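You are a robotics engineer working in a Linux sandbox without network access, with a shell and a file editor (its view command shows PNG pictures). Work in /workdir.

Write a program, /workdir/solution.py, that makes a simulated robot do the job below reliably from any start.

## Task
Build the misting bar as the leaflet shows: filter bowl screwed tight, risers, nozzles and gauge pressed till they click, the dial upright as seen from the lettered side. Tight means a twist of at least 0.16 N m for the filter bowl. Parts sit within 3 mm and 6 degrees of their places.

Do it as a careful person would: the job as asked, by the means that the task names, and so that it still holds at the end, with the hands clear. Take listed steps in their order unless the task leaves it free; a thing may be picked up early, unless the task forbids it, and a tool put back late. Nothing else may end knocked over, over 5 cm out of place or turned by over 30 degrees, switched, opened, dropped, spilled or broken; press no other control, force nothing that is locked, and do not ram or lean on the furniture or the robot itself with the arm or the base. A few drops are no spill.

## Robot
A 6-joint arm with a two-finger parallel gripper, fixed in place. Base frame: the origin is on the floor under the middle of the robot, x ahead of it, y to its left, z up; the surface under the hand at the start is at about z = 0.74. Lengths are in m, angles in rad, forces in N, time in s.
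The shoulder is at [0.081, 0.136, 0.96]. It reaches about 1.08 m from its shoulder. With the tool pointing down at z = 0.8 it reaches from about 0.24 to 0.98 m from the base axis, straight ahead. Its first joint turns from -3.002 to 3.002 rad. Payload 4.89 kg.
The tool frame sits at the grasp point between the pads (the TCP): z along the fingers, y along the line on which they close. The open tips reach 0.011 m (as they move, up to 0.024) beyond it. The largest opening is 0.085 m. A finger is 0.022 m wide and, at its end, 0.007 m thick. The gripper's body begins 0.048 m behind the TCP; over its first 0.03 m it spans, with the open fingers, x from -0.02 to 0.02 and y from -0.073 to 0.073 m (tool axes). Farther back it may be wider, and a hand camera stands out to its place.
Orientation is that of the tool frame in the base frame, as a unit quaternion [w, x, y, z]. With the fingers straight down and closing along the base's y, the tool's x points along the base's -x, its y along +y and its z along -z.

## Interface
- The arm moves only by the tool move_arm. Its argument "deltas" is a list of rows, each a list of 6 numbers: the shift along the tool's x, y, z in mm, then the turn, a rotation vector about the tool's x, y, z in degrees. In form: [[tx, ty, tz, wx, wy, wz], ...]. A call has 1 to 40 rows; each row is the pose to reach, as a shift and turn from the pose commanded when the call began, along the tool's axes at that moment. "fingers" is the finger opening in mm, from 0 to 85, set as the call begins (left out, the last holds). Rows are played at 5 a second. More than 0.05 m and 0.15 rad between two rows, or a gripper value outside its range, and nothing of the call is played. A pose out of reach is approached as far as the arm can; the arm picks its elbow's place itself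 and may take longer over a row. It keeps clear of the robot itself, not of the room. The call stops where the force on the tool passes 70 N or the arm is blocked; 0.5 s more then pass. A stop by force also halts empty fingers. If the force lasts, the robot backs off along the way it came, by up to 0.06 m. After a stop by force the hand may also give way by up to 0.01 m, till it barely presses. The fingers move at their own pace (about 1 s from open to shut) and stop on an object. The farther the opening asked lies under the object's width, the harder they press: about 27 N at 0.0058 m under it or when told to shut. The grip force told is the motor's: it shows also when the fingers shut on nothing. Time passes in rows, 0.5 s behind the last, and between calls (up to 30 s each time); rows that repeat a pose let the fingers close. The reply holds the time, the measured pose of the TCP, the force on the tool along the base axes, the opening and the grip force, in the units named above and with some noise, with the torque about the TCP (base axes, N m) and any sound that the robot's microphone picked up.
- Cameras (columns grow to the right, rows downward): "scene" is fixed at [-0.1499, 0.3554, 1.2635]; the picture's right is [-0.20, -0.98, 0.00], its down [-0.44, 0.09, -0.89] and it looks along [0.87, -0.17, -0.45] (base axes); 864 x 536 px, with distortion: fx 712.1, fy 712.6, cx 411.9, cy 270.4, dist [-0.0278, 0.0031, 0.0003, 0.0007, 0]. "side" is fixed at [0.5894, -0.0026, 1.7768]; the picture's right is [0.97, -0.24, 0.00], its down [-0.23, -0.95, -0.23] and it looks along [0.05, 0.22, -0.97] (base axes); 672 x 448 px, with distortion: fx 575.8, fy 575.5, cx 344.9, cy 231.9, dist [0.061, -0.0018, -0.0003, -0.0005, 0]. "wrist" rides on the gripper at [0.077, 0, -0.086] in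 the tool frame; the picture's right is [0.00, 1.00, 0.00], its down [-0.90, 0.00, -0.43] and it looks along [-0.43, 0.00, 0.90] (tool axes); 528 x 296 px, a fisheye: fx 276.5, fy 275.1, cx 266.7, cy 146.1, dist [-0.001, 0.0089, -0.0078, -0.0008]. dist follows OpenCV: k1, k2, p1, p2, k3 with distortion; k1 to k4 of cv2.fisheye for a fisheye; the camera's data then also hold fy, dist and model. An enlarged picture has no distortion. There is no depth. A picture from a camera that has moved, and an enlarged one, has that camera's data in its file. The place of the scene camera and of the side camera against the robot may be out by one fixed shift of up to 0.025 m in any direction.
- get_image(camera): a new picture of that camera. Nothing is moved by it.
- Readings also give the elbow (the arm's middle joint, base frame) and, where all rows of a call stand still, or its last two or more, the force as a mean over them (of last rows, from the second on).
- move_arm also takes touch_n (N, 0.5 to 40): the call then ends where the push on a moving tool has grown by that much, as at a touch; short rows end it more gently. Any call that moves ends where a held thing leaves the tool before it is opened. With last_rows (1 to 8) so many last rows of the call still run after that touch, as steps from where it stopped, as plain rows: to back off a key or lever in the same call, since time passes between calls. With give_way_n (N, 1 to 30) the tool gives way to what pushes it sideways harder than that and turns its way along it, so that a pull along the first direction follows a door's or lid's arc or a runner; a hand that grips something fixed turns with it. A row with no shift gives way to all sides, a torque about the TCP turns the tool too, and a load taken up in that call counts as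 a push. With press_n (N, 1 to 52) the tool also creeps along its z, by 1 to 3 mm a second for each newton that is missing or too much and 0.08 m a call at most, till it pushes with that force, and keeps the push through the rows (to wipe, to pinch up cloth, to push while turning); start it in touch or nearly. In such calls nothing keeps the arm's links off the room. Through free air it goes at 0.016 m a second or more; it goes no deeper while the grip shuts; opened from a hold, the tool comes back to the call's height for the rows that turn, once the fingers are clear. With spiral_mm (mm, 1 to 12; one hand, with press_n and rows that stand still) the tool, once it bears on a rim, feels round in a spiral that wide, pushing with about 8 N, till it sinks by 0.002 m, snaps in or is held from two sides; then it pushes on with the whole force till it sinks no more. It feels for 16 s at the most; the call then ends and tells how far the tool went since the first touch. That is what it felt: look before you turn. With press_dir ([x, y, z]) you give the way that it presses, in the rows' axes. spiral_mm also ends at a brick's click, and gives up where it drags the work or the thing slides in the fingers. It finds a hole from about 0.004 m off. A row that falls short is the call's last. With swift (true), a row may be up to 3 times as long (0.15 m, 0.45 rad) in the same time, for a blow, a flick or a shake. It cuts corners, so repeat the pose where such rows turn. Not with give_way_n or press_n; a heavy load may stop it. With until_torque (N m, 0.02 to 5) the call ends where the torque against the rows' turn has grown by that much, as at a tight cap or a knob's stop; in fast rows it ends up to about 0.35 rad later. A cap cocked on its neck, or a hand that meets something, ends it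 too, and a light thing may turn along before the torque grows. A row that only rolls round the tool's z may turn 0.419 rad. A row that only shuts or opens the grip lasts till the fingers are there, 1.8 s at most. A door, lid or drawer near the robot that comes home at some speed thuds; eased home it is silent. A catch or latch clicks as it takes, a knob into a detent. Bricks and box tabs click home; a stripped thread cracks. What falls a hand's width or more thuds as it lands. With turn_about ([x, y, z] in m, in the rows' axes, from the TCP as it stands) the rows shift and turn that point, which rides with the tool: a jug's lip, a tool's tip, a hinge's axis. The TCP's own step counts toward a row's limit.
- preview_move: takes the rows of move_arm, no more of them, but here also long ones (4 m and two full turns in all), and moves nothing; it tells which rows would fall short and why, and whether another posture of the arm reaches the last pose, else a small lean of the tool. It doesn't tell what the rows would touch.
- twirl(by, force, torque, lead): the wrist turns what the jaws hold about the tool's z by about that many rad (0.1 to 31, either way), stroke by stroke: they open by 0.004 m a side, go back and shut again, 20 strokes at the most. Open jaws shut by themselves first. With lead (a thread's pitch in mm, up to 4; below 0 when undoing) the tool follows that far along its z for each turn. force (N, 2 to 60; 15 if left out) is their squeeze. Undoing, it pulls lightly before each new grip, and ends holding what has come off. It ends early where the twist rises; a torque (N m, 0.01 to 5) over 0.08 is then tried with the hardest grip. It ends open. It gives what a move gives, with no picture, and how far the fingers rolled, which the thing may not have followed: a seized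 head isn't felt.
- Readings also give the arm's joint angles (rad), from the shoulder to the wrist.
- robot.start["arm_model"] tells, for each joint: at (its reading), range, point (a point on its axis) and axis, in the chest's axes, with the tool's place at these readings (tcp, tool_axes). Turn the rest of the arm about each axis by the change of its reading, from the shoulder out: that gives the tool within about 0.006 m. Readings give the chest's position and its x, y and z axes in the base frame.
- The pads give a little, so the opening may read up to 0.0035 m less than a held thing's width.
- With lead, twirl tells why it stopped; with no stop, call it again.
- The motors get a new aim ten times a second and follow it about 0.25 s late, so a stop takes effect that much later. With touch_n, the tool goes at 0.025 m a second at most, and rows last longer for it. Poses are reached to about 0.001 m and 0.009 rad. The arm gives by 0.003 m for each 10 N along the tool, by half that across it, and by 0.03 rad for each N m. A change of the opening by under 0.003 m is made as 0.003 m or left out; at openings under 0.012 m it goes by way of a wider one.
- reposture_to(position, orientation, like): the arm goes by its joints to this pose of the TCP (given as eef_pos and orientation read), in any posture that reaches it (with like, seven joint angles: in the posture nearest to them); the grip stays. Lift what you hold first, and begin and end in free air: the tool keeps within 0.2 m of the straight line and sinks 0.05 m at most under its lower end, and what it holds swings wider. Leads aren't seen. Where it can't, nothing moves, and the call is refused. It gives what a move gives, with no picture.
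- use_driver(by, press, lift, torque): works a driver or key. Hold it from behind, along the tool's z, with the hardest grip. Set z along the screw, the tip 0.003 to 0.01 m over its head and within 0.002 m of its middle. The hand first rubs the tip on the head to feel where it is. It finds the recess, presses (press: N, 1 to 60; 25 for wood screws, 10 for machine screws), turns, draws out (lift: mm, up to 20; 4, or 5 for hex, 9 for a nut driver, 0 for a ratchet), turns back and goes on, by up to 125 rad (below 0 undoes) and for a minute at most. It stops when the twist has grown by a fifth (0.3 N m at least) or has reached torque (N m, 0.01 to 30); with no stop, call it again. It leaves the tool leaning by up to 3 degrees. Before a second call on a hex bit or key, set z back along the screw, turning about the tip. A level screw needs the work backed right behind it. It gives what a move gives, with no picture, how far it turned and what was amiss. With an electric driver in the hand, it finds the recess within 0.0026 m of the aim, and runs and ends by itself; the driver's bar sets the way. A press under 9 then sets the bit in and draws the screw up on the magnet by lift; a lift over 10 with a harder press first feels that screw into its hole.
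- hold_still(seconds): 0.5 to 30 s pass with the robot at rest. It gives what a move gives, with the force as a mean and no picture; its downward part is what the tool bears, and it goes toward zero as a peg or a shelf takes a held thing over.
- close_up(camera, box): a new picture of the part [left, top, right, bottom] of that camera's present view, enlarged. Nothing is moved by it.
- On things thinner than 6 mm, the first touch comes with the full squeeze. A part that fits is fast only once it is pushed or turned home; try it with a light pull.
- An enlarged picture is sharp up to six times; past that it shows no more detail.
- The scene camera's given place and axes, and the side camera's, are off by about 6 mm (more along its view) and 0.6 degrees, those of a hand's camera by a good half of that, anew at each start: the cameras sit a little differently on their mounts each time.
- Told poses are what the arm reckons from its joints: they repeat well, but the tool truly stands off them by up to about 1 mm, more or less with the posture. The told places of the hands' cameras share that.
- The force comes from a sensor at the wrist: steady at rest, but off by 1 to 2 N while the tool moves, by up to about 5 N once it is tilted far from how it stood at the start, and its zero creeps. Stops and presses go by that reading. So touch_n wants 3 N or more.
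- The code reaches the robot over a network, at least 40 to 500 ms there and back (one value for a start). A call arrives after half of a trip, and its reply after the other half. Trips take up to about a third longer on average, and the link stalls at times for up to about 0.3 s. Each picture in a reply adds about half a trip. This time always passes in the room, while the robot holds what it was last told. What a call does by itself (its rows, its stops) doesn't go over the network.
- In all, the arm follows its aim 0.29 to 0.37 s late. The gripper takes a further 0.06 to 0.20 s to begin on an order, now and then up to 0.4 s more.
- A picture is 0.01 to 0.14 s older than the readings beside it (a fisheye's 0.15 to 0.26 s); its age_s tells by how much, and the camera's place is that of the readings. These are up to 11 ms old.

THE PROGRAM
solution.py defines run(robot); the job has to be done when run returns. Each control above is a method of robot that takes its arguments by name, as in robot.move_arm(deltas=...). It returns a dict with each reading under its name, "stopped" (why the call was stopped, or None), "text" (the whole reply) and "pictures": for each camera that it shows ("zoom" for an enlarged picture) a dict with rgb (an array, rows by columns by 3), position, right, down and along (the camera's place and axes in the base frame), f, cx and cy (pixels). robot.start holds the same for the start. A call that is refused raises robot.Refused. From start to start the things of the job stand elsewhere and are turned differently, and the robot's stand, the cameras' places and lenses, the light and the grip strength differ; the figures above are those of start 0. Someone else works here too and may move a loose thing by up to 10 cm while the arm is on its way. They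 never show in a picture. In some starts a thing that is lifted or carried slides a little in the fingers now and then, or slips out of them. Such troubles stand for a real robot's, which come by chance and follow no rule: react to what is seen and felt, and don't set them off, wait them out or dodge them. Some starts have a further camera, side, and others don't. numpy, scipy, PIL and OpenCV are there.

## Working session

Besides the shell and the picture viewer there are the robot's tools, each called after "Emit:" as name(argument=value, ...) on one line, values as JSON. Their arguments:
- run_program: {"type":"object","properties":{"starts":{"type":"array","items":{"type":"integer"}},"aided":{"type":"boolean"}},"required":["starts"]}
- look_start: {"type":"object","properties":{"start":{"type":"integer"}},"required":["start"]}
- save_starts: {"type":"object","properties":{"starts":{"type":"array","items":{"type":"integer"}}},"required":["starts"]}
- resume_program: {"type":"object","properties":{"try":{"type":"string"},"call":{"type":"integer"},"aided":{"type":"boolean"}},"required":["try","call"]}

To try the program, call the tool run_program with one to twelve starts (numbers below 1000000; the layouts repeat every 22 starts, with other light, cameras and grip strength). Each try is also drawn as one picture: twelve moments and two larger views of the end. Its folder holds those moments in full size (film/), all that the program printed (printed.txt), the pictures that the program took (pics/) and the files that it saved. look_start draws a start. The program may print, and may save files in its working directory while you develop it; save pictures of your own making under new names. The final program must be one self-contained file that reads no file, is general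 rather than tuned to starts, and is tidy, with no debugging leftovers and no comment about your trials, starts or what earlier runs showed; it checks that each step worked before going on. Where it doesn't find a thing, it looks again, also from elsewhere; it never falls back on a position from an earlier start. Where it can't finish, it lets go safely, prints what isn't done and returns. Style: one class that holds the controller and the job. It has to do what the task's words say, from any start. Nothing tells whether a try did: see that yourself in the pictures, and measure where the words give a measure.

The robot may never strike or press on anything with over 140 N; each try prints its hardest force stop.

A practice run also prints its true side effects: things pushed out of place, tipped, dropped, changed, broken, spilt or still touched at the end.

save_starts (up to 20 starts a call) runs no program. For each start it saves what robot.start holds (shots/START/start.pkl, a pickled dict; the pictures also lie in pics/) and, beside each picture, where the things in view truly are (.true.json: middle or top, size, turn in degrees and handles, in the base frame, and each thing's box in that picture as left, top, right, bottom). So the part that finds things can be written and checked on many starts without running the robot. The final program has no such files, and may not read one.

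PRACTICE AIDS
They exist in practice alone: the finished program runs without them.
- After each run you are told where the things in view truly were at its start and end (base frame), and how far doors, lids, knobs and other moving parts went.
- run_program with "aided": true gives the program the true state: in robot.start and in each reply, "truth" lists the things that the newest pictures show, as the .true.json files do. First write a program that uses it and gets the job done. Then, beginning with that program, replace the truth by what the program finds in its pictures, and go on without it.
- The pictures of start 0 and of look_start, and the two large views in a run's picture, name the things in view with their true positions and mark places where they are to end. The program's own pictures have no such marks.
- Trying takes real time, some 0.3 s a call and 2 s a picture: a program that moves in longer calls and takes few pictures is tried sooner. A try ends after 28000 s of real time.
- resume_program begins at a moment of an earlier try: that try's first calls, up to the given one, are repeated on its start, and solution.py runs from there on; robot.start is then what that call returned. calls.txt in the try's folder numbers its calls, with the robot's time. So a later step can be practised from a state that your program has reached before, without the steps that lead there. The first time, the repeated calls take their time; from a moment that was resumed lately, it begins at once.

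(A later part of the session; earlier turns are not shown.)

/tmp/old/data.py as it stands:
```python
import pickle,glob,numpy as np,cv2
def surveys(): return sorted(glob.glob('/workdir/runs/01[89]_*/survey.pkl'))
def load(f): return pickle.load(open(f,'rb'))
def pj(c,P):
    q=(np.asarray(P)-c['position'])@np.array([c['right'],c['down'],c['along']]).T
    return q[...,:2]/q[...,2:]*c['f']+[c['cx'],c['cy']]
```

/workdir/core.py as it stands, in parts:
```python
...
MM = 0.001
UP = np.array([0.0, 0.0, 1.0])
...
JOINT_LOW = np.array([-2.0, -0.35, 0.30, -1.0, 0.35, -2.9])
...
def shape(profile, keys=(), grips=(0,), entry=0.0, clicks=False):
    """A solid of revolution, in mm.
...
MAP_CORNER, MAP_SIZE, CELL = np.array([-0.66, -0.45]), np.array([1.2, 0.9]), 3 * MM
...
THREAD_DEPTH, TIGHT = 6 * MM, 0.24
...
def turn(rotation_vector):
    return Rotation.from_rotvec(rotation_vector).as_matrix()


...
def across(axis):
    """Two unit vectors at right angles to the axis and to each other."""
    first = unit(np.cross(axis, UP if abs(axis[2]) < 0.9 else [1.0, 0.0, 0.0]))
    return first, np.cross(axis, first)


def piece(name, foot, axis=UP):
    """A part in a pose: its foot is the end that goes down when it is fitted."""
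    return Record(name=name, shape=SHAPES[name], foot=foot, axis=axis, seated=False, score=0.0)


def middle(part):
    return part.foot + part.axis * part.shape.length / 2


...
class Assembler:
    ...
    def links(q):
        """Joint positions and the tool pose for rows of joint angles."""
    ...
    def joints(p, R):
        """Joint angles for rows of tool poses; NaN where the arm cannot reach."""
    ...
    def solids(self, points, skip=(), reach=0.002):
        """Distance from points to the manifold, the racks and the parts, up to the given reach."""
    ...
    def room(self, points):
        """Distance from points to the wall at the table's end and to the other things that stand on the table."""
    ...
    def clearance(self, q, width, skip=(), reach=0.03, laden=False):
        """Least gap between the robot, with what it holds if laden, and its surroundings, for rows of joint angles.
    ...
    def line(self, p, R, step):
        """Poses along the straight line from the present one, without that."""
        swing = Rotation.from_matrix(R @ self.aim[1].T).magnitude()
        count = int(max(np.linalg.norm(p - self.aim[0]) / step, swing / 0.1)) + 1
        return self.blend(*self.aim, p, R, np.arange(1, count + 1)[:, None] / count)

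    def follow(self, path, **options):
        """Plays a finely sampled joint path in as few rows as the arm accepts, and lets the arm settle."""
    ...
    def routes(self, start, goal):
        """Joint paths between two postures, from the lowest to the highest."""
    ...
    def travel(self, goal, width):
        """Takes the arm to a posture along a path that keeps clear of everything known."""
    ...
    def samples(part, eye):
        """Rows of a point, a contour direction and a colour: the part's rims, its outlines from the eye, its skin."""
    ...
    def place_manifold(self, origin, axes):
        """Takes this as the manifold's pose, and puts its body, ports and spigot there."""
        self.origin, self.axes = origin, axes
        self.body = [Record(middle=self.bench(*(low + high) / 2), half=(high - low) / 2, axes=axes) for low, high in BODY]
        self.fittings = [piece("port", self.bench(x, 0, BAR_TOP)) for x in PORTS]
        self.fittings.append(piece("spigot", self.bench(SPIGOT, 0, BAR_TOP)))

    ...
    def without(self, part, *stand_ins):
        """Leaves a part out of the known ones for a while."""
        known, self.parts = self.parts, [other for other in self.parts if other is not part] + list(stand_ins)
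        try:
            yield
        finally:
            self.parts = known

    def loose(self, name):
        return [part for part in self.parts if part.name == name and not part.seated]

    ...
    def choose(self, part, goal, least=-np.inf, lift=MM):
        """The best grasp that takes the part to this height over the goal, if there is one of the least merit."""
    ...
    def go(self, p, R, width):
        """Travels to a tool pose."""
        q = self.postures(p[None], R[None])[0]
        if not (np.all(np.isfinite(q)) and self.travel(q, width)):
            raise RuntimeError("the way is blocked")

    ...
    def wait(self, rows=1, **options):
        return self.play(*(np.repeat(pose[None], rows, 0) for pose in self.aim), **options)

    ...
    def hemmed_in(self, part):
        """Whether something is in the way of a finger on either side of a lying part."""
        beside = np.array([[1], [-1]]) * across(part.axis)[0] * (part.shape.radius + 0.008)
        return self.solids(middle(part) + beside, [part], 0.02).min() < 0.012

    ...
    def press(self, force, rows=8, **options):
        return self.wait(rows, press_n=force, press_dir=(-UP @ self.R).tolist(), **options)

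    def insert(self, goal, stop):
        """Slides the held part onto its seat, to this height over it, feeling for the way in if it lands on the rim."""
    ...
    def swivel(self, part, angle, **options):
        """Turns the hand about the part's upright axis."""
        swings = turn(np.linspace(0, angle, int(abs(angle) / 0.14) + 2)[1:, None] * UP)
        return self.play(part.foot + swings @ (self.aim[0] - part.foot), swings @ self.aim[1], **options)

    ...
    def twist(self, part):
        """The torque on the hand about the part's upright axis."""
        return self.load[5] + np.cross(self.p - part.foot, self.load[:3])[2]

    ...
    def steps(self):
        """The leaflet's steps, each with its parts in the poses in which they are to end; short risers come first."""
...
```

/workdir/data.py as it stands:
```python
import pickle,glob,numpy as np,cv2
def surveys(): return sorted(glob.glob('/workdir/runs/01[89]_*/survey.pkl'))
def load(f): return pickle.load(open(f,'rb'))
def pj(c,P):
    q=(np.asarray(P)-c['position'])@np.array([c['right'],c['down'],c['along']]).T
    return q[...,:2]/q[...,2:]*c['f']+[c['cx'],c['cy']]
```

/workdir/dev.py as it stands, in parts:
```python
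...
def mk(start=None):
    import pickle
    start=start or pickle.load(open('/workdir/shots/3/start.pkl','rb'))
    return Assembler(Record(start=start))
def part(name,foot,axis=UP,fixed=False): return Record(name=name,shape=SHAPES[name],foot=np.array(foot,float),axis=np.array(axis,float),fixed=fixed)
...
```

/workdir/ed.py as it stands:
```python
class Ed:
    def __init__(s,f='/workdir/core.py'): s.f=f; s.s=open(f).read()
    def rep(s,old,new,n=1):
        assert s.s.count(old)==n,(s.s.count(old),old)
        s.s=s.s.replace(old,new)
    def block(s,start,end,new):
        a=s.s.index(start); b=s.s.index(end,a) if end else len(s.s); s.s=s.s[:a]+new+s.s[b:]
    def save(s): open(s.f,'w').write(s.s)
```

```bash
cd /workdir; python3 - <<'P'
import json,glob,numpy as np
for s in range(22):
    f=sorted(glob.glob(f'shots/{s}/pics/*.true.json'))
    T={}
    for g in f:
        d=json.load(open(g)); d=d if isinstance(d,list) else d.get('things',d)
        for t in d: T[(t['name'],tuple(np.round(t.get('centre',t.get('top')),3)))]=t
    m=[t for t in T.values() if 'manifold' in t['name']]
    if not m: print(s,'none',[t['name'] for t in T.values()]); continue
    m=m[0]
    o=np.array(m['centre']); y=np.radians(m['yaw']); ax=np.array([[np.cos(y),np.sin(y)],[-np.sin(y),np.cos(y)]])
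    print(s,np.round(o[:2],2),round(m['yaw']),len(T), 'q1 range',np.round([f([np.arctan2(t['centre'][1],t['centre'][0]-0.06)-np.arcsin(min(1,0.134/np.hypot(t['centre'][1],t['centre'][0]-0.06))) for t in T.values() if any(k in t['name'] for k in('riser','nozzle','filter','gauge')) and 'rack' not in t['name']]) for f in (min,max)],2))
P
export OMP_NUM_THREADS=1; python3 - <<'P'
from dev import *
import pickle
st=pickle.load(open('/workdir/runs/022_start1/ck_435.pkl','rb'))
A=mk(); A.__dict__.update(st)
H=((A.distances<0)*np.arange(1,len(A.distances)+1)[:,None,None]).max(0)
im=cv2.resize(cv2.applyColorMap((H*5).astype(np.uint8),cv2.COLORMAP_JET),None,fx=6,fy=6,interpolation=cv2.INTER_NEAREST)
for p in A.parts:
    u=[tuple(np.rint(3*(((x-A.origin)@A.axes)[:2]-MAP_CORNER)/CELL).astype(int).tolist()) for x in (p.foot,p.foot+p.axis*p.shape.length)]
    cv2.line(im,u[0],u[1],(255,255,255),int(p.shape.radius*6/CELL))
cv2.imwrite('pics/h.png',im[::-1][200:750,:700])
print(A.origin,A.axes[:,0])
P
ls runs/022_start1/pics | sed -n '1,30p' | tr '\n' ' '; ls runs/022_start1/ov | grep jpg | sed -n '50,70p' | tr '\n' ' '
```

```text
0 [0.75 0.28] -45 16 q1 range [-0.13  0.53]
1 none ['nozzle strainer', 'nozzle strainer', 'nozzle strainer', 'nozzle strainer', 'filter cartridge', 'blue riser', 'blue mist nozzle', 'red riser', 'red mist nozzle', 'green riser', 'green mist nozzle', 'yellow riser', 'yellow mist nozzle', 'pressure gauge', 'filter bowl', 'air cone']
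2 none ['nozzle strainer', 'nozzle strainer', 'nozzle strainer', 'nozzle strainer', 'filter cartridge', 'blue riser', 'blue mist nozzle', 'red riser', 'red mist nozzle', 'green riser', 'green mist nozzle', 'yellow riser', 'yellow mist nozzle', 'pressure gauge', 'filter bowl', 'pumice jug']
3 none ['nozzle strainer', 'nozzle strainer', 'nozzle strainer', 'nozzle strainer', 'filter cartridge', 'blue riser', 'blue mist nozzle', 'red riser', 'red mist nozzle', 'green riser', 'green mist nozzle', 'yellow riser', 'yellow mist nozzle', 'pressure gauge', 'filter bowl', 'pumice jug']
4 none ['nozzle strainer', 'nozzle strainer', 'nozzle strainer', 'nozzle strainer', 'filter cartridge', 'blue riser', 'blue mist nozzle', 'red riser', 'red mist nozzle', 'green riser', 'green mist nozzle', 'yellow riser', 'yellow mist nozzle', 'pressure gauge', 'filter bowl']
5 none ['nozzle strainer', 'nozzle strainer', 'nozzle strainer', 'nozzle strainer', 'filter cartridge', 'blue riser', 'blue mist nozzle', 'red riser', 'red mist nozzle', 'green riser', 'green mist nozzle', 'yellow riser', 'yellow mist nozzle', 'pressure gauge', 'filter bowl', 'pumice jug']
6 none ['nozzle strainer', 'nozzle strainer', 'nozzle strainer', 'nozzle strainer', 'filter cartridge', 'blue riser', 'blue mist nozzle', 'red riser', 'red mist nozzle', 'green riser', 'green mist nozzle', 'yellow riser', 'yellow mist nozzle', 'pressure gauge', 'filter bowl', 'pumice jug']
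7 none ['nozzle strainer', 'nozzle strainer', 'nozzle strainer', 'nozzle strainer', 'filter cartridge', 'blue riser', 'blue mist nozzle', 'red riser', 'red mist nozzle', 'green riser', 'green mist nozzle', 'yellow riser', 'yellow mist nozzle', 'pressure gauge', 'filter bowl']
8 [ 0.58 -0.33] -90 16 q1 range [-1.23 -0.28]
9 none ['nozzle strainer', 'nozzle strainer', 'nozzle strainer', 'nozzle strainer', 'filter cartridge', 'blue riser', 'blue mist nozzle', 'red riser', 'red mist nozzle', 'green riser', 'green mist nozzle', 'yellow riser', 'yellow mist nozzle', 'pressure gauge', 'filter bowl']
10 none ['nozzle strainer', 'nozzle strainer', 'nozzle strainer', 'nozzle strainer', 'filter cartridge', 'blue riser', 'blue mist nozzle', 'red riser', 'red mist nozzle', 'green riser', 'green mist nozzle', 'yellow riser', 'yellow mist nozzle', 'pressure gauge', 'filter bowl', 'pumice jug']
11 none ['nozzle strainer', 'nozzle strainer', 'nozzle strainer', 'nozzle strainer', 'filter cartridge', 'blue riser', 'blue mist nozzle', 'red riser', 'red mist nozzle', 'green riser', 'green mist nozzle', 'yellow riser', 'yellow mist nozzle', 'pressure gauge', 'filter bowl', 'pumice jug']
12 none ['nozzle strainer', 'nozzle strainer', 'nozzle strainer', 'nozzle strainer', 'filter cartridge', 'blue riser', 'blue mist nozzle', 'red riser', 'red mist nozzle', 'green riser', 'green mist nozzle', 'yellow riser', 'yellow mist nozzle', 'pressure gauge', 'filter bowl']
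13 [ 0.25 -0.72] -135 16 q1 range [-1.82 -1.06]
14 none ['nozzle strainer', 'nozzle strainer', 'nozzle strainer', 'nozzle strainer', 'filter cartridge', 'blue riser', 'blue mist nozzle', 'red riser', 'red mist nozzle', 'green riser', 'green mist nozzle', 'yellow riser', 'yellow mist nozzle', 'pressure gauge', 'filter bowl', 'pumice jug']
15 [0.57 0.53] -45 16 q1 range [0.16 1.05]
16 none ['nozzle strainer', 'nozzle strainer', 'nozzle strainer', 'nozzle strainer', 'filter cartridge', 'blue riser', 'blue mist nozzle', 'red riser', 'red mist nozzle', 'green riser', 'green mist nozzle', 'yellow riser', 'yellow mist nozzle', 'pressure gauge', 'filter bowl']
17 none ['nozzle strainer', 'nozzle strainer', 'nozzle strainer', 'nozzle strainer', 'filter cartridge', 'blue riser', 'blue mist nozzle', 'red riser', 'red mist nozzle', 'green riser', 'green mist nozzle', 'yellow riser', 'yellow mist nozzle', 'pressure gauge', 'filter bowl', 'pumice jug']
18 none ['nozzle strainer', 'nozzle strainer', 'nozzle strainer', 'nozzle strainer', 'filter cartridge', 'blue riser', 'blue mist nozzle', 'red riser', 'red mist nozzle', 'green riser', 'green mist nozzle', 'yellow riser', 'yellow mist nozzle', 'pressure gauge', 'filter bowl', 'pumice jug']
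19 none ['nozzle strainer', 'nozzle strainer', 'nozzle strainer', 'nozzle strainer', 'filter cartridge', 'blue riser', 'blue mist nozzle', 'red riser', 'red mist nozzle', 'green riser', 'green mist nozzle', 'yellow riser', 'yellow mist nozzle', 'pressure gauge', 'filter bowl', 'pumice jug']
20 none ['nozzle strainer', 'nozzle strainer', 'nozzle strainer', 'nozzle strainer', 'filter cartridge', 'blue riser', 'blue mist nozzle', 'red riser', 'red mist nozzle', 'green riser', 'green mist nozzle', 'yellow riser', 'yellow mist nozzle', 'pressure gauge', 'filter bowl']
21 [ 0.39 -0.57] -135 16 q1 range [-1.63 -0.7 ]
[0.43000125 0.83137206 0.73941402] [0.99999789 0.00205643 0.        ]
000_scene.json 000_scene.png 000_side.json 000_side.png 000_wrist.json 000_wrist.png 002_zoom.json 002_zoom.png 005_zoom.json 005_zoom.png 007_zoom.json 007_zoom.png 010_zoom.json 010_zoom.png 011_zoom.json 011_zoom.png 013_zoom.json 013_zoom.png 014_zoom.json 014_zoom.png 017_zoom.json 017_zoom.png 018_zoom.json 018_zoom.png 020_zoom.json 020_zoom.png 021_zoom.json 021_zoom.png 024_zoom.json 024_zoom.png 0383_study.jpg 0385_study.jpg 0387_study.jpg 0393_grip.jpg 0400_grip.jpg 0417_study.jpg 0419_study.jpg 0425_grip.jpg 0437_study.jpg 0439_study.jpg 0446_study.jpg 0448_study.jpg 0455_study.jpg 0457_study.jpg 0464_study.jpg 0466_study.jpg 0473_study.jpg 0475_study.jpg 0482_study.jpg 0484_study.jpg 0491_study.jpg 
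```

```bash
cd /workdir; python3 - <<'P'
import json,glob,numpy as np
for s in range(22):
    f=sorted(glob.glob(f'shots/{s}/pics/*.true.json'))
    T={}
    for g in f:
        d=json.load(open(g)); d=d if isinstance(d,list) else d.get('things',d)
        for t in d: T[(t['name'],tuple(np.round(t.get('centre',t.get('top')),3)))]=t
    P=[t for t in T.values() if any(k in t['name'] for k in('riser','nozzle','filter','gauge')) and 'rack' not in t['name']]
    q=[np.arctan2(t['centre'][1],t['centre'][0]-0.06)-np.arcsin(min(1,0.134/np.hypot(t['centre'][1],t['centre'][0]-0.06))) for t in P]
    r=[np.hypot(t['centre'][1],t['centre'][0]-0.06) for t in P]
    print(s,'q1',np.round([min(q),max(q)],2),P[np.argmin(q)]['name'],'r',np.round([min(r),max(r)],2),end=' | ')
    if s%2: print()
P
rm -f pics/m.png; python3 - <<'P'
import cv2,numpy as np
a=cv2.imread('/workdir/pics/h.png'); b=cv2.imread('/workdir/runs/022_start1/ov/0437_study.jpg'); c=cv2.imread('/workdir/runs/022_start1/pics/000_scene.png')
H=550
r=lambda x: cv2.resize(x,(int(x.shape[1]*H/x.shape[0]),H))
cv2.imwrite('/workdir/pics/m.png',np.hstack([a,r(c)]))
P
```

```text
0 q1 [-0.13  0.53] filter bowl r [0.49 0.93] | 1 q1 [0.68 1.45] nozzle strainer r [0.7  1.04] | 
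2 q1 [-1.  -0.1] filter bowl r [0.39 0.9 ] | 3 q1 [-1.69 -0.67] filter bowl r [0.39 0.82] | 
4 q1 [0.57 1.29] nozzle strainer r [0.55 1.02] | 5 q1 [0.58 1.2 ] nozzle strainer r [0.54 1.01] | 
6 q1 [0.55 1.28] filter bowl r [0.53 0.96] | 7 q1 [0.71 1.51] filter cartridge r [0.57 0.94] | 
8 q1 [-1.23 -0.28] filter bowl r [0.35 0.87] | 9 q1 [0.73 1.58] nozzle strainer r [0.47 0.93] | 
10 q1 [0.56 1.37] nozzle strainer r [0.58 1.04] | 11 q1 [0.65 1.3 ] nozzle strainer r [0.52 0.96] | 
12 q1 [0.62 1.24] filter cartridge r [0.56 0.95] | 13 q1 [-1.82 -1.06] filter cartridge r [0.43 0.93] | 
14 q1 [0.57 1.3 ] pressure gauge r [0.58 0.92] | 15 q1 [0.16 1.05] pressure gauge r [0.52 0.88] | 
16 q1 [0.61 1.43] nozzle strainer r [0.54 0.94] | 17 q1 [0.62 1.33] nozzle strainer r [0.56 0.98] | 
18 q1 [0.72 1.49] nozzle strainer r [0.6 1. ] | 19 q1 [0.52 1.31] nozzle strainer r [0.57 0.97] | 
20 q1 [0.59 1.34] filter bowl r [0.62 1.04] | 21 q1 [-1.63 -0.7 ] nozzle strainer r [0.44 0.84] | 
```

View /workdir/pics/m.png

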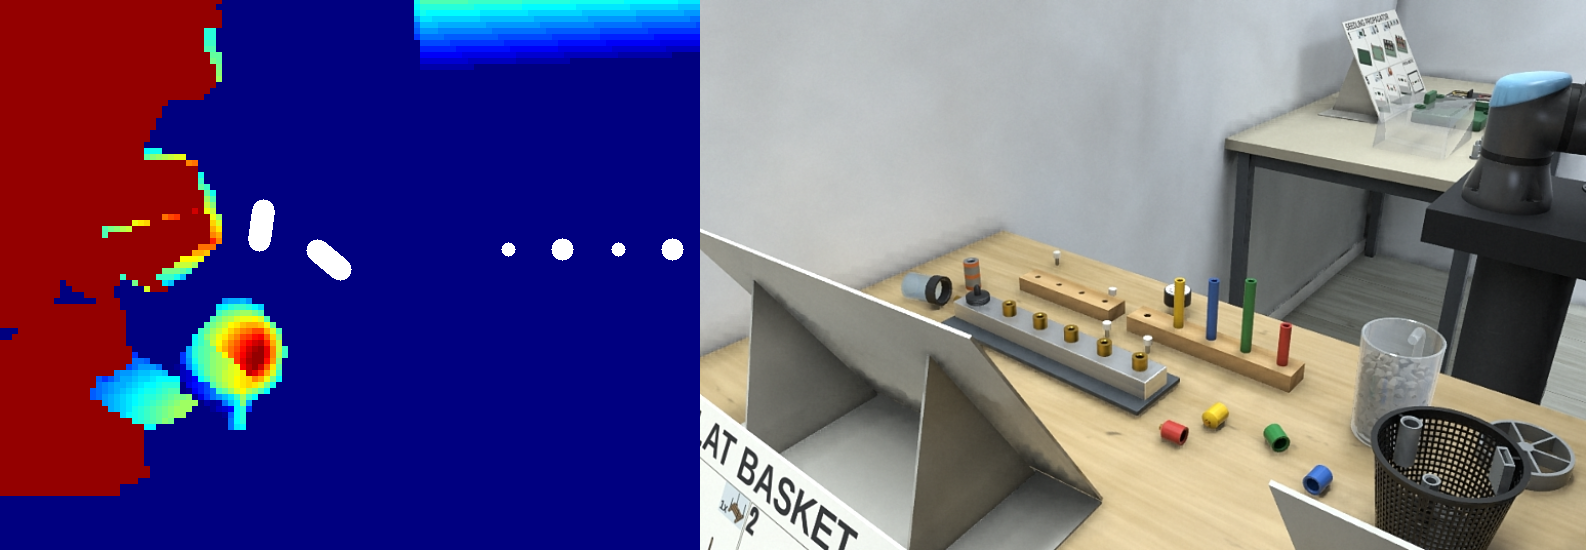

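```bash
cd /workdir; for r in 022_start1 022_start16 022_start22; do echo $r; awk '/> tighten/{f=1} f{print} /DONE bowl/{f=0}' runs/$r/log.txt | grep -v "^ *>" | tail -24 | cut -c1-150 | sed 's/  */ /g' | head -17; done; grep -n "way is blocked" -B6 runs/022_start1/log.txt | sed -n 1,16p | cut -c1-200
```

```text
022_start1
 #156 t332 n1 [136.7 -6. 94.9] F [-0.4 1.3 0.2] Tz 0.02 w 61.6 
 #157 t335 n1 {'fingers': 0.0} [136.9 -6. 94.9] F [0.1 1.1 0.3] Tz 0.05 w 41.0 
 #158 t339 n14 {'until_torque': 0.24} [129.1 -2.3 94.5] F [-0.4 -1.8 2.9] Tz 0.11 w 41.0 STOP 14: the torque grew by the amount asked 
 #159 t340 n2 [129. -1.6 94.5] F [-1.9 -2.2 2.4] Tz 0.22 w 41.0 
 #160 t342 n3 [129. -1.6 94.5] F [-1.5 -2.7 1.9] Tz 0.22 w 41.0 
 twist 0.19
 #161 t343 n1 {'fingers': 61.0} [129. -1.6 94.5] F [-1.7 -1.9 2.5] Tz 0.21 w 61.6 
 #162 t344 n2 [129. -1.6 94.5] F [-1.5 -1.8 2.1] Tz 0.2 w 61.6 
 twist 0.17
 #163 t348 n14 [137.1 -5.2 94.2] F [-0.3 0.8 -0.1] Tz 0.03 w 61.6 
 #164 t349 n1 [136.6 -5.5 94.5] F [-0.3 1.1 -0.2] Tz 0.05 w 61.6 
 #165 t351 n1 {'fingers': 0.0} [136.7 -5.5 94.5] F [-0.7 0.8 0. ] Tz 0.03 w 40.6 
 #166 t354 n14 {'until_torque': 0.24} [130.6 -4.6 94.4] F [-0.9 0.6 1.9] Tz -0.27 w 40.6 STOP 11: the torque grew by the amount asked 
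 #167 t355 n2 [130.3 -4.2 94.3] F [ 0.1 -1.9 2.2] Tz 0.89 w 40.6 
 #168 t356 n3 [130.3 -4.2 94.3] F [ 0.7 -2.3 1.8] Tz 0.78 w 40.6 
 twist 0.77
 #169 t358 n1 {'fingers': 61.0} [130.5 -3.9 94.3] F [-1.2 -0.6 1.6] Tz 0.01 w 61.2 
022_start16
 #92 t216 n36 [135.1 -0.3 97. ] F [-0.7 -0.3 -0.1] Tz 0.01 w 60.8 
 #93 t217 n1 [134.2 -0.7 98.1] F [-0.6 -0.8 -0.7] Tz -0.01 w 60.8 
 #94 t219 n1 {'fingers': 0.0} [134.8 0.3 98.7] F [-0.7 2.3 1.7] Tz -0.04 w 40.9 
 #95 t227 n36 {'until_torque': 0.24} [134.6 0.4 97. ] F [-1. 3.6 -0.5] Tz 0.03 w 40.9 
 #96 t228 n3 [134.6 0.4 97. ] F [-0.9 3.3 -0.5] Tz 0.03 w 40.9 
 twist 0.07
 #97 t230 n1 {'fingers': 61.0} [134.9 0.3 97.3] F [ 0.1 -0.6 0. ] Tz 0.0 w 60.8 
 #98 t231 n2 [135. 0.3 97.4] F [ 0.7 -0.5 -0.1] Tz 0.0 w 60.8 
 twist 0.04
 #99 t239 n36 [134.9 -0.6 97.7] F [ 0.4 0.1 -0.5] Tz -0.01 w 60.8 
 #100 t240 n1 [134.9 -0.6 97.7] F [ 0.2 0.5 -0.4] Tz -0.01 w 60.8 
 #101 t241 n1 {'fingers': 0.0} [134. 0.4 97.2] F [-0.4 2.5 -0.2] Tz -0.02 w 40.3 
 #102 t248 n36 {'until_torque': 0.24} [134.8 -0.1 95.7] F [-1. -0.9 -0.1] Tz -0.3 w 40.3 STOP 29: the torque grew by the amount asked 
 #103 t249 n2 [134.8 -0.1 95.6] F [-0.1 -0.6 0.2] Tz 0.49 w 40.3 
 #104 t251 n3 [134.8 -0.1 95.7] F [ 0.5 -0.4 -0.1] Tz 0.37 w 40.3 
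 twist 0.39
 #105 t252 n1 {'fingers': 61.0} [134.8 -0.1 95.7] F [ 0.2 -0.4 0.1] Tz -0.01 w 61.3 
022_start22
 #104 t254 n36 [134.7 0.4 97.8] F [-0.1 -0.4 -0.1] Tz 0.01 w 60.7 
 #105 t255 n1 [134.7 0.4 97.8] F [-0.3 -0.3 0. ] Tz 0.01 w 60.7 
 #106 t257 n1 {'fingers': 0.0} [134.9 -0.5 97.7] F [-0.4 -0.8 0.7] Tz 0.0 w 40.5 
 #107 t265 n36 {'until_torque': 0.24} [134.2 0.4 96.2] F [3.3 1.3 0.3] Tz 0.03 w 40.5 
 #108 t267 n3 [134.2 0.4 96.2] F [3.5 1.2 0.2] Tz 0.03 w 40.5 
 twist 0.03
 #109 t269 n1 {'fingers': 61.0} [134.1 0.4 96.2] F [-0.7 -0.4 0.3] Tz 0.0 w 61.2 
 #110 t270 n2 [134.1 0.4 96.3] F [-0.6 -0.5 0.2] Tz -0.01 w 61.2 
 twist -0.01
 #111 t278 n36 [134.6 -0.3 97.3] F [-0.2 0.1 -0.4] Tz 0.0 w 61.2 
 #112 t279 n1 [134.7 -0.3 97.4] F [-0.2 0.2 -0.3] Tz 0.01 w 61.2 
 #113 t281 n1 {'fingers': 0.0} [134.6 -0.3 97.6] F [ 0. -0.2 0.1] Tz 0.0 w 40.8 
 #114 t288 n36 {'until_torque': 0.24} [133.4 0. 96.5] F [-1. 0.5 0.4] Tz -0.28 w 40.8 STOP 29: the torque grew by the amount asked 
 #115 t289 n2 [133.5 0.1 96.4] F [-0.7 -0.5 0.1] Tz 0.31 w 40.8 
 #116 t290 n3 [133.4 0. 96.4] F [-0.8 -0.5 0. ] Tz 0.24 w 40.8 
 twist 0.24
 #117 t292 n1 {'fingers': 61.0} [133.3 0.1 96.4] F [-1. -0.6 0. ] Tz 0.01 w 60.7 
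882-   plan None 1.1s
883-      #628 t1384 n5 {'fingers': 85.0} [-343.9   24.   126.4] F [-0.1  0.9 -1.2] Tz 0.04 w 84.6  
884-      #630 t1390 n24 {'fingers': 85.0} [-343.8  -21.2  146.2] F [ 0.5  0.7 -1. ] Tz 0.02 w 84.6  
885-   study blue nozzle foot[-387.9   38.8   10.7] ax[-0.06 -1.   -0.  ] sc0.90 err[-1.8  0.3 -0.9] 90d
886-   plan None 1.4s
887-  > roll_free
888:  ! roll_free the way is blocked
889:  ! pick the way is blocked
--
893-   plan None 1.4s
894-      #632 t1397 n9 {'fingers': 85.0} [-343.4   23.6  127.4] F [ 0.9  0.9 -0.6] Tz 0.05 w 84.6  
895-      #634 t1399 n5 {'fingers': 85.0} [-343.2  -20.9  146.7] F [ 0.2  1.  -0.9] Tz 0.04 w 84.6  
896-   study blue nozzle foot[-387.8   38.7   10.8] ax[-0.06 -1.   -0.  ] sc0.90 err[-1.7  0.2 -0.8] 90d
897-   plan None 2.1s
898-  > roll_free
899:  ! roll_free the way is blocked
```

```bash
cd /workdir; cp core.py core_v4.py; cat > solution.py <<'P'
import sys; sys.path.insert(0,'/workdir')
import devlog
def run(robot): devlog.run(robot,keep=True)
P
python3 - <<'P'
from ed import Ed
e=Ed()
e.rep('''JOINT_LOW = np.array([-2.0, -0.35, 0.30, -1.0, 0.35, -2.9])
JOINT_HIGH = np.array([2.3, 1.70, 2.50, 4.0, 2.60, 2.9])''','''JOINT_LOW = np.array([-1.85, -0.3, 0.30, -1.0, 0.42, -2.9])
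JOINT_HIGH = np.array([2.0, 1.70, 2.50, 4.0, 2.50, 2.9])''')
e.rep('''        q = self.joints(p, R)
        q[~np.all((q > JOINT_LOW) & (q < JOINT_HIGH), axis=1)] = np.nan
        return q
''','''        q = self.joints(p, R)
        q[~np.all((q > JOINT_LOW) & (q < JOINT_HIGH), axis=1) | (q[:, 1] < self.least_lift(q[:, 0]))] = np.nan
        return q

    @staticmethod
    def least_lift(pan):
        """How far back the upper arm may lean, at this angle of the first joint, without meeting the body."""
        return 0.4 * pan - 0.7
''')
e.rep('''            tucked = [np.array([q[0], -0.1, 1.8, 1.9, np.pi / 2, q[5]]) for q in (start, goal)] if tuck else []
''','''            tucked = [np.array([q[0], max(self.least_lift(q[0]), -0.1), 1.8, 1.9, np.pi / 2, q[5]])
                      for q in (start, goal) if tuck]
''')
e.block('''    def travel(self''','''    # ---- pictures''','''    def travel(self, goal, width):
        """Takes the arm to a posture along a path that keeps clear of everything known; True if it got there.

        Where the arm is stopped, it goes a little way back, and later paths avoid that posture.
        """
        start = self.joints(self.p[None], self.R[None])[0]
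        best, best_path = -np.inf, None
        for path in self.routes(start if np.all(np.isfinite(start)) else self.q, goal):
            gaps = self.clearance(path[::2], max(width, self.width), [self.held], laden=bool(self.held))
            p = self.links(path[::2]).p
            wanted = np.minimum(gaps[0] + 0.2 * np.linalg.norm(p - p[0], axis=1),
                                gaps[-1] + 0.2 * np.linalg.norm(p - p[-1], axis=1))
            spare = np.min(gaps - np.minimum(wanted, 0.02 if self.held else 0.03))
            spare -= 0.008 * sum(np.abs(path - stop).max(axis=1).min() < 0.05 for stop in self.stops)
            if spare > best:
                best, best_path = spare, path
            if spare > -0.002:
                break
        if best < -0.015:
            return False
        if self.follow(best_path, **({} if self.held else {"fingers": width / MM})):
            return True
        self.stops.append(self.q)
        self.follow(best_path[np.abs(best_path - self.q).sum(axis=1).argmin()::-1][:25])
        return False

''')
e.rep("self.last_seen, self.empty_spots = None, []","self.last_seen, self.empty_spots, self.stops = None, [], []")
e.rep("THREAD_DEPTH, TIGHT = 6 * MM, 0.24","THREAD_DEPTH, TIGHT = 6 * MM, 0.2")
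e.block('''    def roll_free(self''','''        grid = np.meshgrid(np.radians([0, 15, 30, 45, 60])''','''    def way_out(self, part):
        """The side to which a lying part has to roll the least before it is easy to grasp."""
        best, best_way = -np.inf, None
        for way in np.array([[1], [-1]]) * across(part.axis)[0]:
            for distance in (0.01, 0.02, 0.035, 0.05, 0.07):
                moved = piece(part.name, part.foot + distance * way, part.axis)
                skin = self.samples(moved, middle(moved) + UP)[:, :3]
                if np.minimum(self.solids(skin, [part]), self.room(skin)).min() < 0:
                    break
                with self.without(part, moved):
                    plan = self.choose(moved, moved, best + 15 * distance)
                if plan:
                    best, best_way = plan.merit - 15 * distance, way
        return best_way

    def roll_free(self, part):
        """Rolls a lying part under the shut fingertips, away from whatever is too close to it."""
        side, centre = self.way_out(part) if abs(part.axis[2]) < 0.7 else None, middle(part)
        if side is None:
            raise RuntimeError("there is no way to grasp it")
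''')
e.rep('''        if abs(part.axis[2]) > 0.7 or not np.isfinite(ease).any():
            raise RuntimeError("there is no way to grasp it")''','''        if not np.isfinite(ease).any():
            raise RuntimeError("there is no room to roll it free")''')
e.rep('''        self.go(p[best] + 0.03 * UP, R[best], 0.0)
        self.wait(fingers=0)
''','''        self.wait(fingers=0)
        self.go(p[best] + 0.03 * UP, R[best], 0.0)
''',2)
e.rep('''        for options in ({}, {"spiral_mm": 4}, None):
            if self.clicked or part.foot[2] - goal.foot[2] < stop + 0.008:
                return
            if options is not None:
                self.press(7, 5, **options)
        raise RuntimeError("it does not go in")
''','''        if self.clicked or part.foot[2] - goal.foot[2] < stop + 0.007:
            return
        for options in ({}, {"spiral_mm": 4}):
            self.press(7, 5, **options)
            if self.clicked or part.foot[2] - goal.foot[2] < min(0.7 * entry, stop + 0.014):
                return
        raise RuntimeError("it does not go in")
''')
e.rep('''    def swivel(self, part, angle, **options):
        """Turns the hand about the part's upright axis."""
        swings = turn(np.linspace(0, angle, int(abs(angle) / 0.14) + 2)[1:, None] * UP)''','''    def swivel(self, part, angle, step=0.14, **options):
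        """Turns the hand about the part's upright axis."""
        swings = turn(np.linspace(0, angle, int(abs(angle) / step) + 2)[1:, None] * UP)''')
e.rep('''            if not self.swivel(bowl, stroke, until_torque=0.24):
                self.swivel(bowl, -0.14)
            self.wait(3)
''','''            if not self.swivel(bowl, stroke, 0.07, until_torque=1.2 * TIGHT):
                for _ in range(4):
                    if self.twist(bowl) < 1.6 * TIGHT:
                        self.swivel(bowl, -0.035)
            self.wait(2)
''')
e.save()
P
cat > t_roll.py <<'P'
from dev import *
import pickle,sys
for i in map(int,sys.argv[1:]):
    A=pickle.load(open(f'/tmp/A{i}.pkl','rb')); d=data.load(data.surveys()[i]); t=time.time(); A.stops=[]
    A.parts=[piece(p.name,p.foot,p.axis) for p in map(truth_part,d['truth']) if p]; A.origin[2]=0.74; A.place_manifold(A.origin,A.axes)
    for p in A.parts:
        if abs(p.axis[2])<0.2: p.foot[2]=0.74+p.shape.radius
    A.aim=A.p,A.R; out=[]
    for step in A.steps():
      for goal in step:
        name=goal.name; p=A.loose(name)[0]; s=''
        for k in range(7):
            pl=A.plan(p,goal)
            if pl is None or pl.merit<-0.6 and abs(p.axis[2])<0.5 and k<2 and A.hemmed_in(p):
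                w=A.way_out(p) if abs(p.axis[2])<0.7 else None
                if w is None: s+='X'; break
                p.foot=p.foot+w*0.8*p.shape.radius; s+='+' if w@across(p.axis)[0]>0 else '-'
            else: break
        if pl is None: out.append(name+' FAIL'+s)
        elif s or pl.merit<-0.5 or pl.goal is not goal: out.append(f"{name[0]}{name.split()[-1][:3]}:{s}{pl.merit:.1f}"+('' if pl.goal is goal else '*'))
        p.foot,p.axis,p.seated=goal.foot,UP,True
    print(i,*out,round(time.time()-t),flush=True)
P
export OMP_NUM_THREADS=1; (python3 t_roll.py 0 1 2 3 4 5 > /tmp/a.txt 2>&1 &) ; python3 t_roll.py 6 7 8 9 10 11; sleep 5; cat /tmp/a.txt
```

```text
6 bbow:0.6* rnoz:0.8* 5
7 rnoz:0.8* gnoz:--0.5* 9
8 5
9 bbow:0.8* rnoz:0.7* ynoz:-0.3* 9
10 bbow:-0.3* bnoz:-----0.5* 13
11 rnoz:0.8* ynoz:0.4* 4
0 ynoz:0.7* bnoz:0.7* 5
1 bbow:0.7* rnoz:0.3* gnoz:0.7* 5
2 bnoz:-0.2* 6
3 bbow:0.8* sstr:0.1* rnoz:0.7* bnoz:++0.5* 15
4 bbow:0.6* bnoz:0.7* 4
5 bbow:0.3* bnoz:0.8* gnoz:0.1* 4
```

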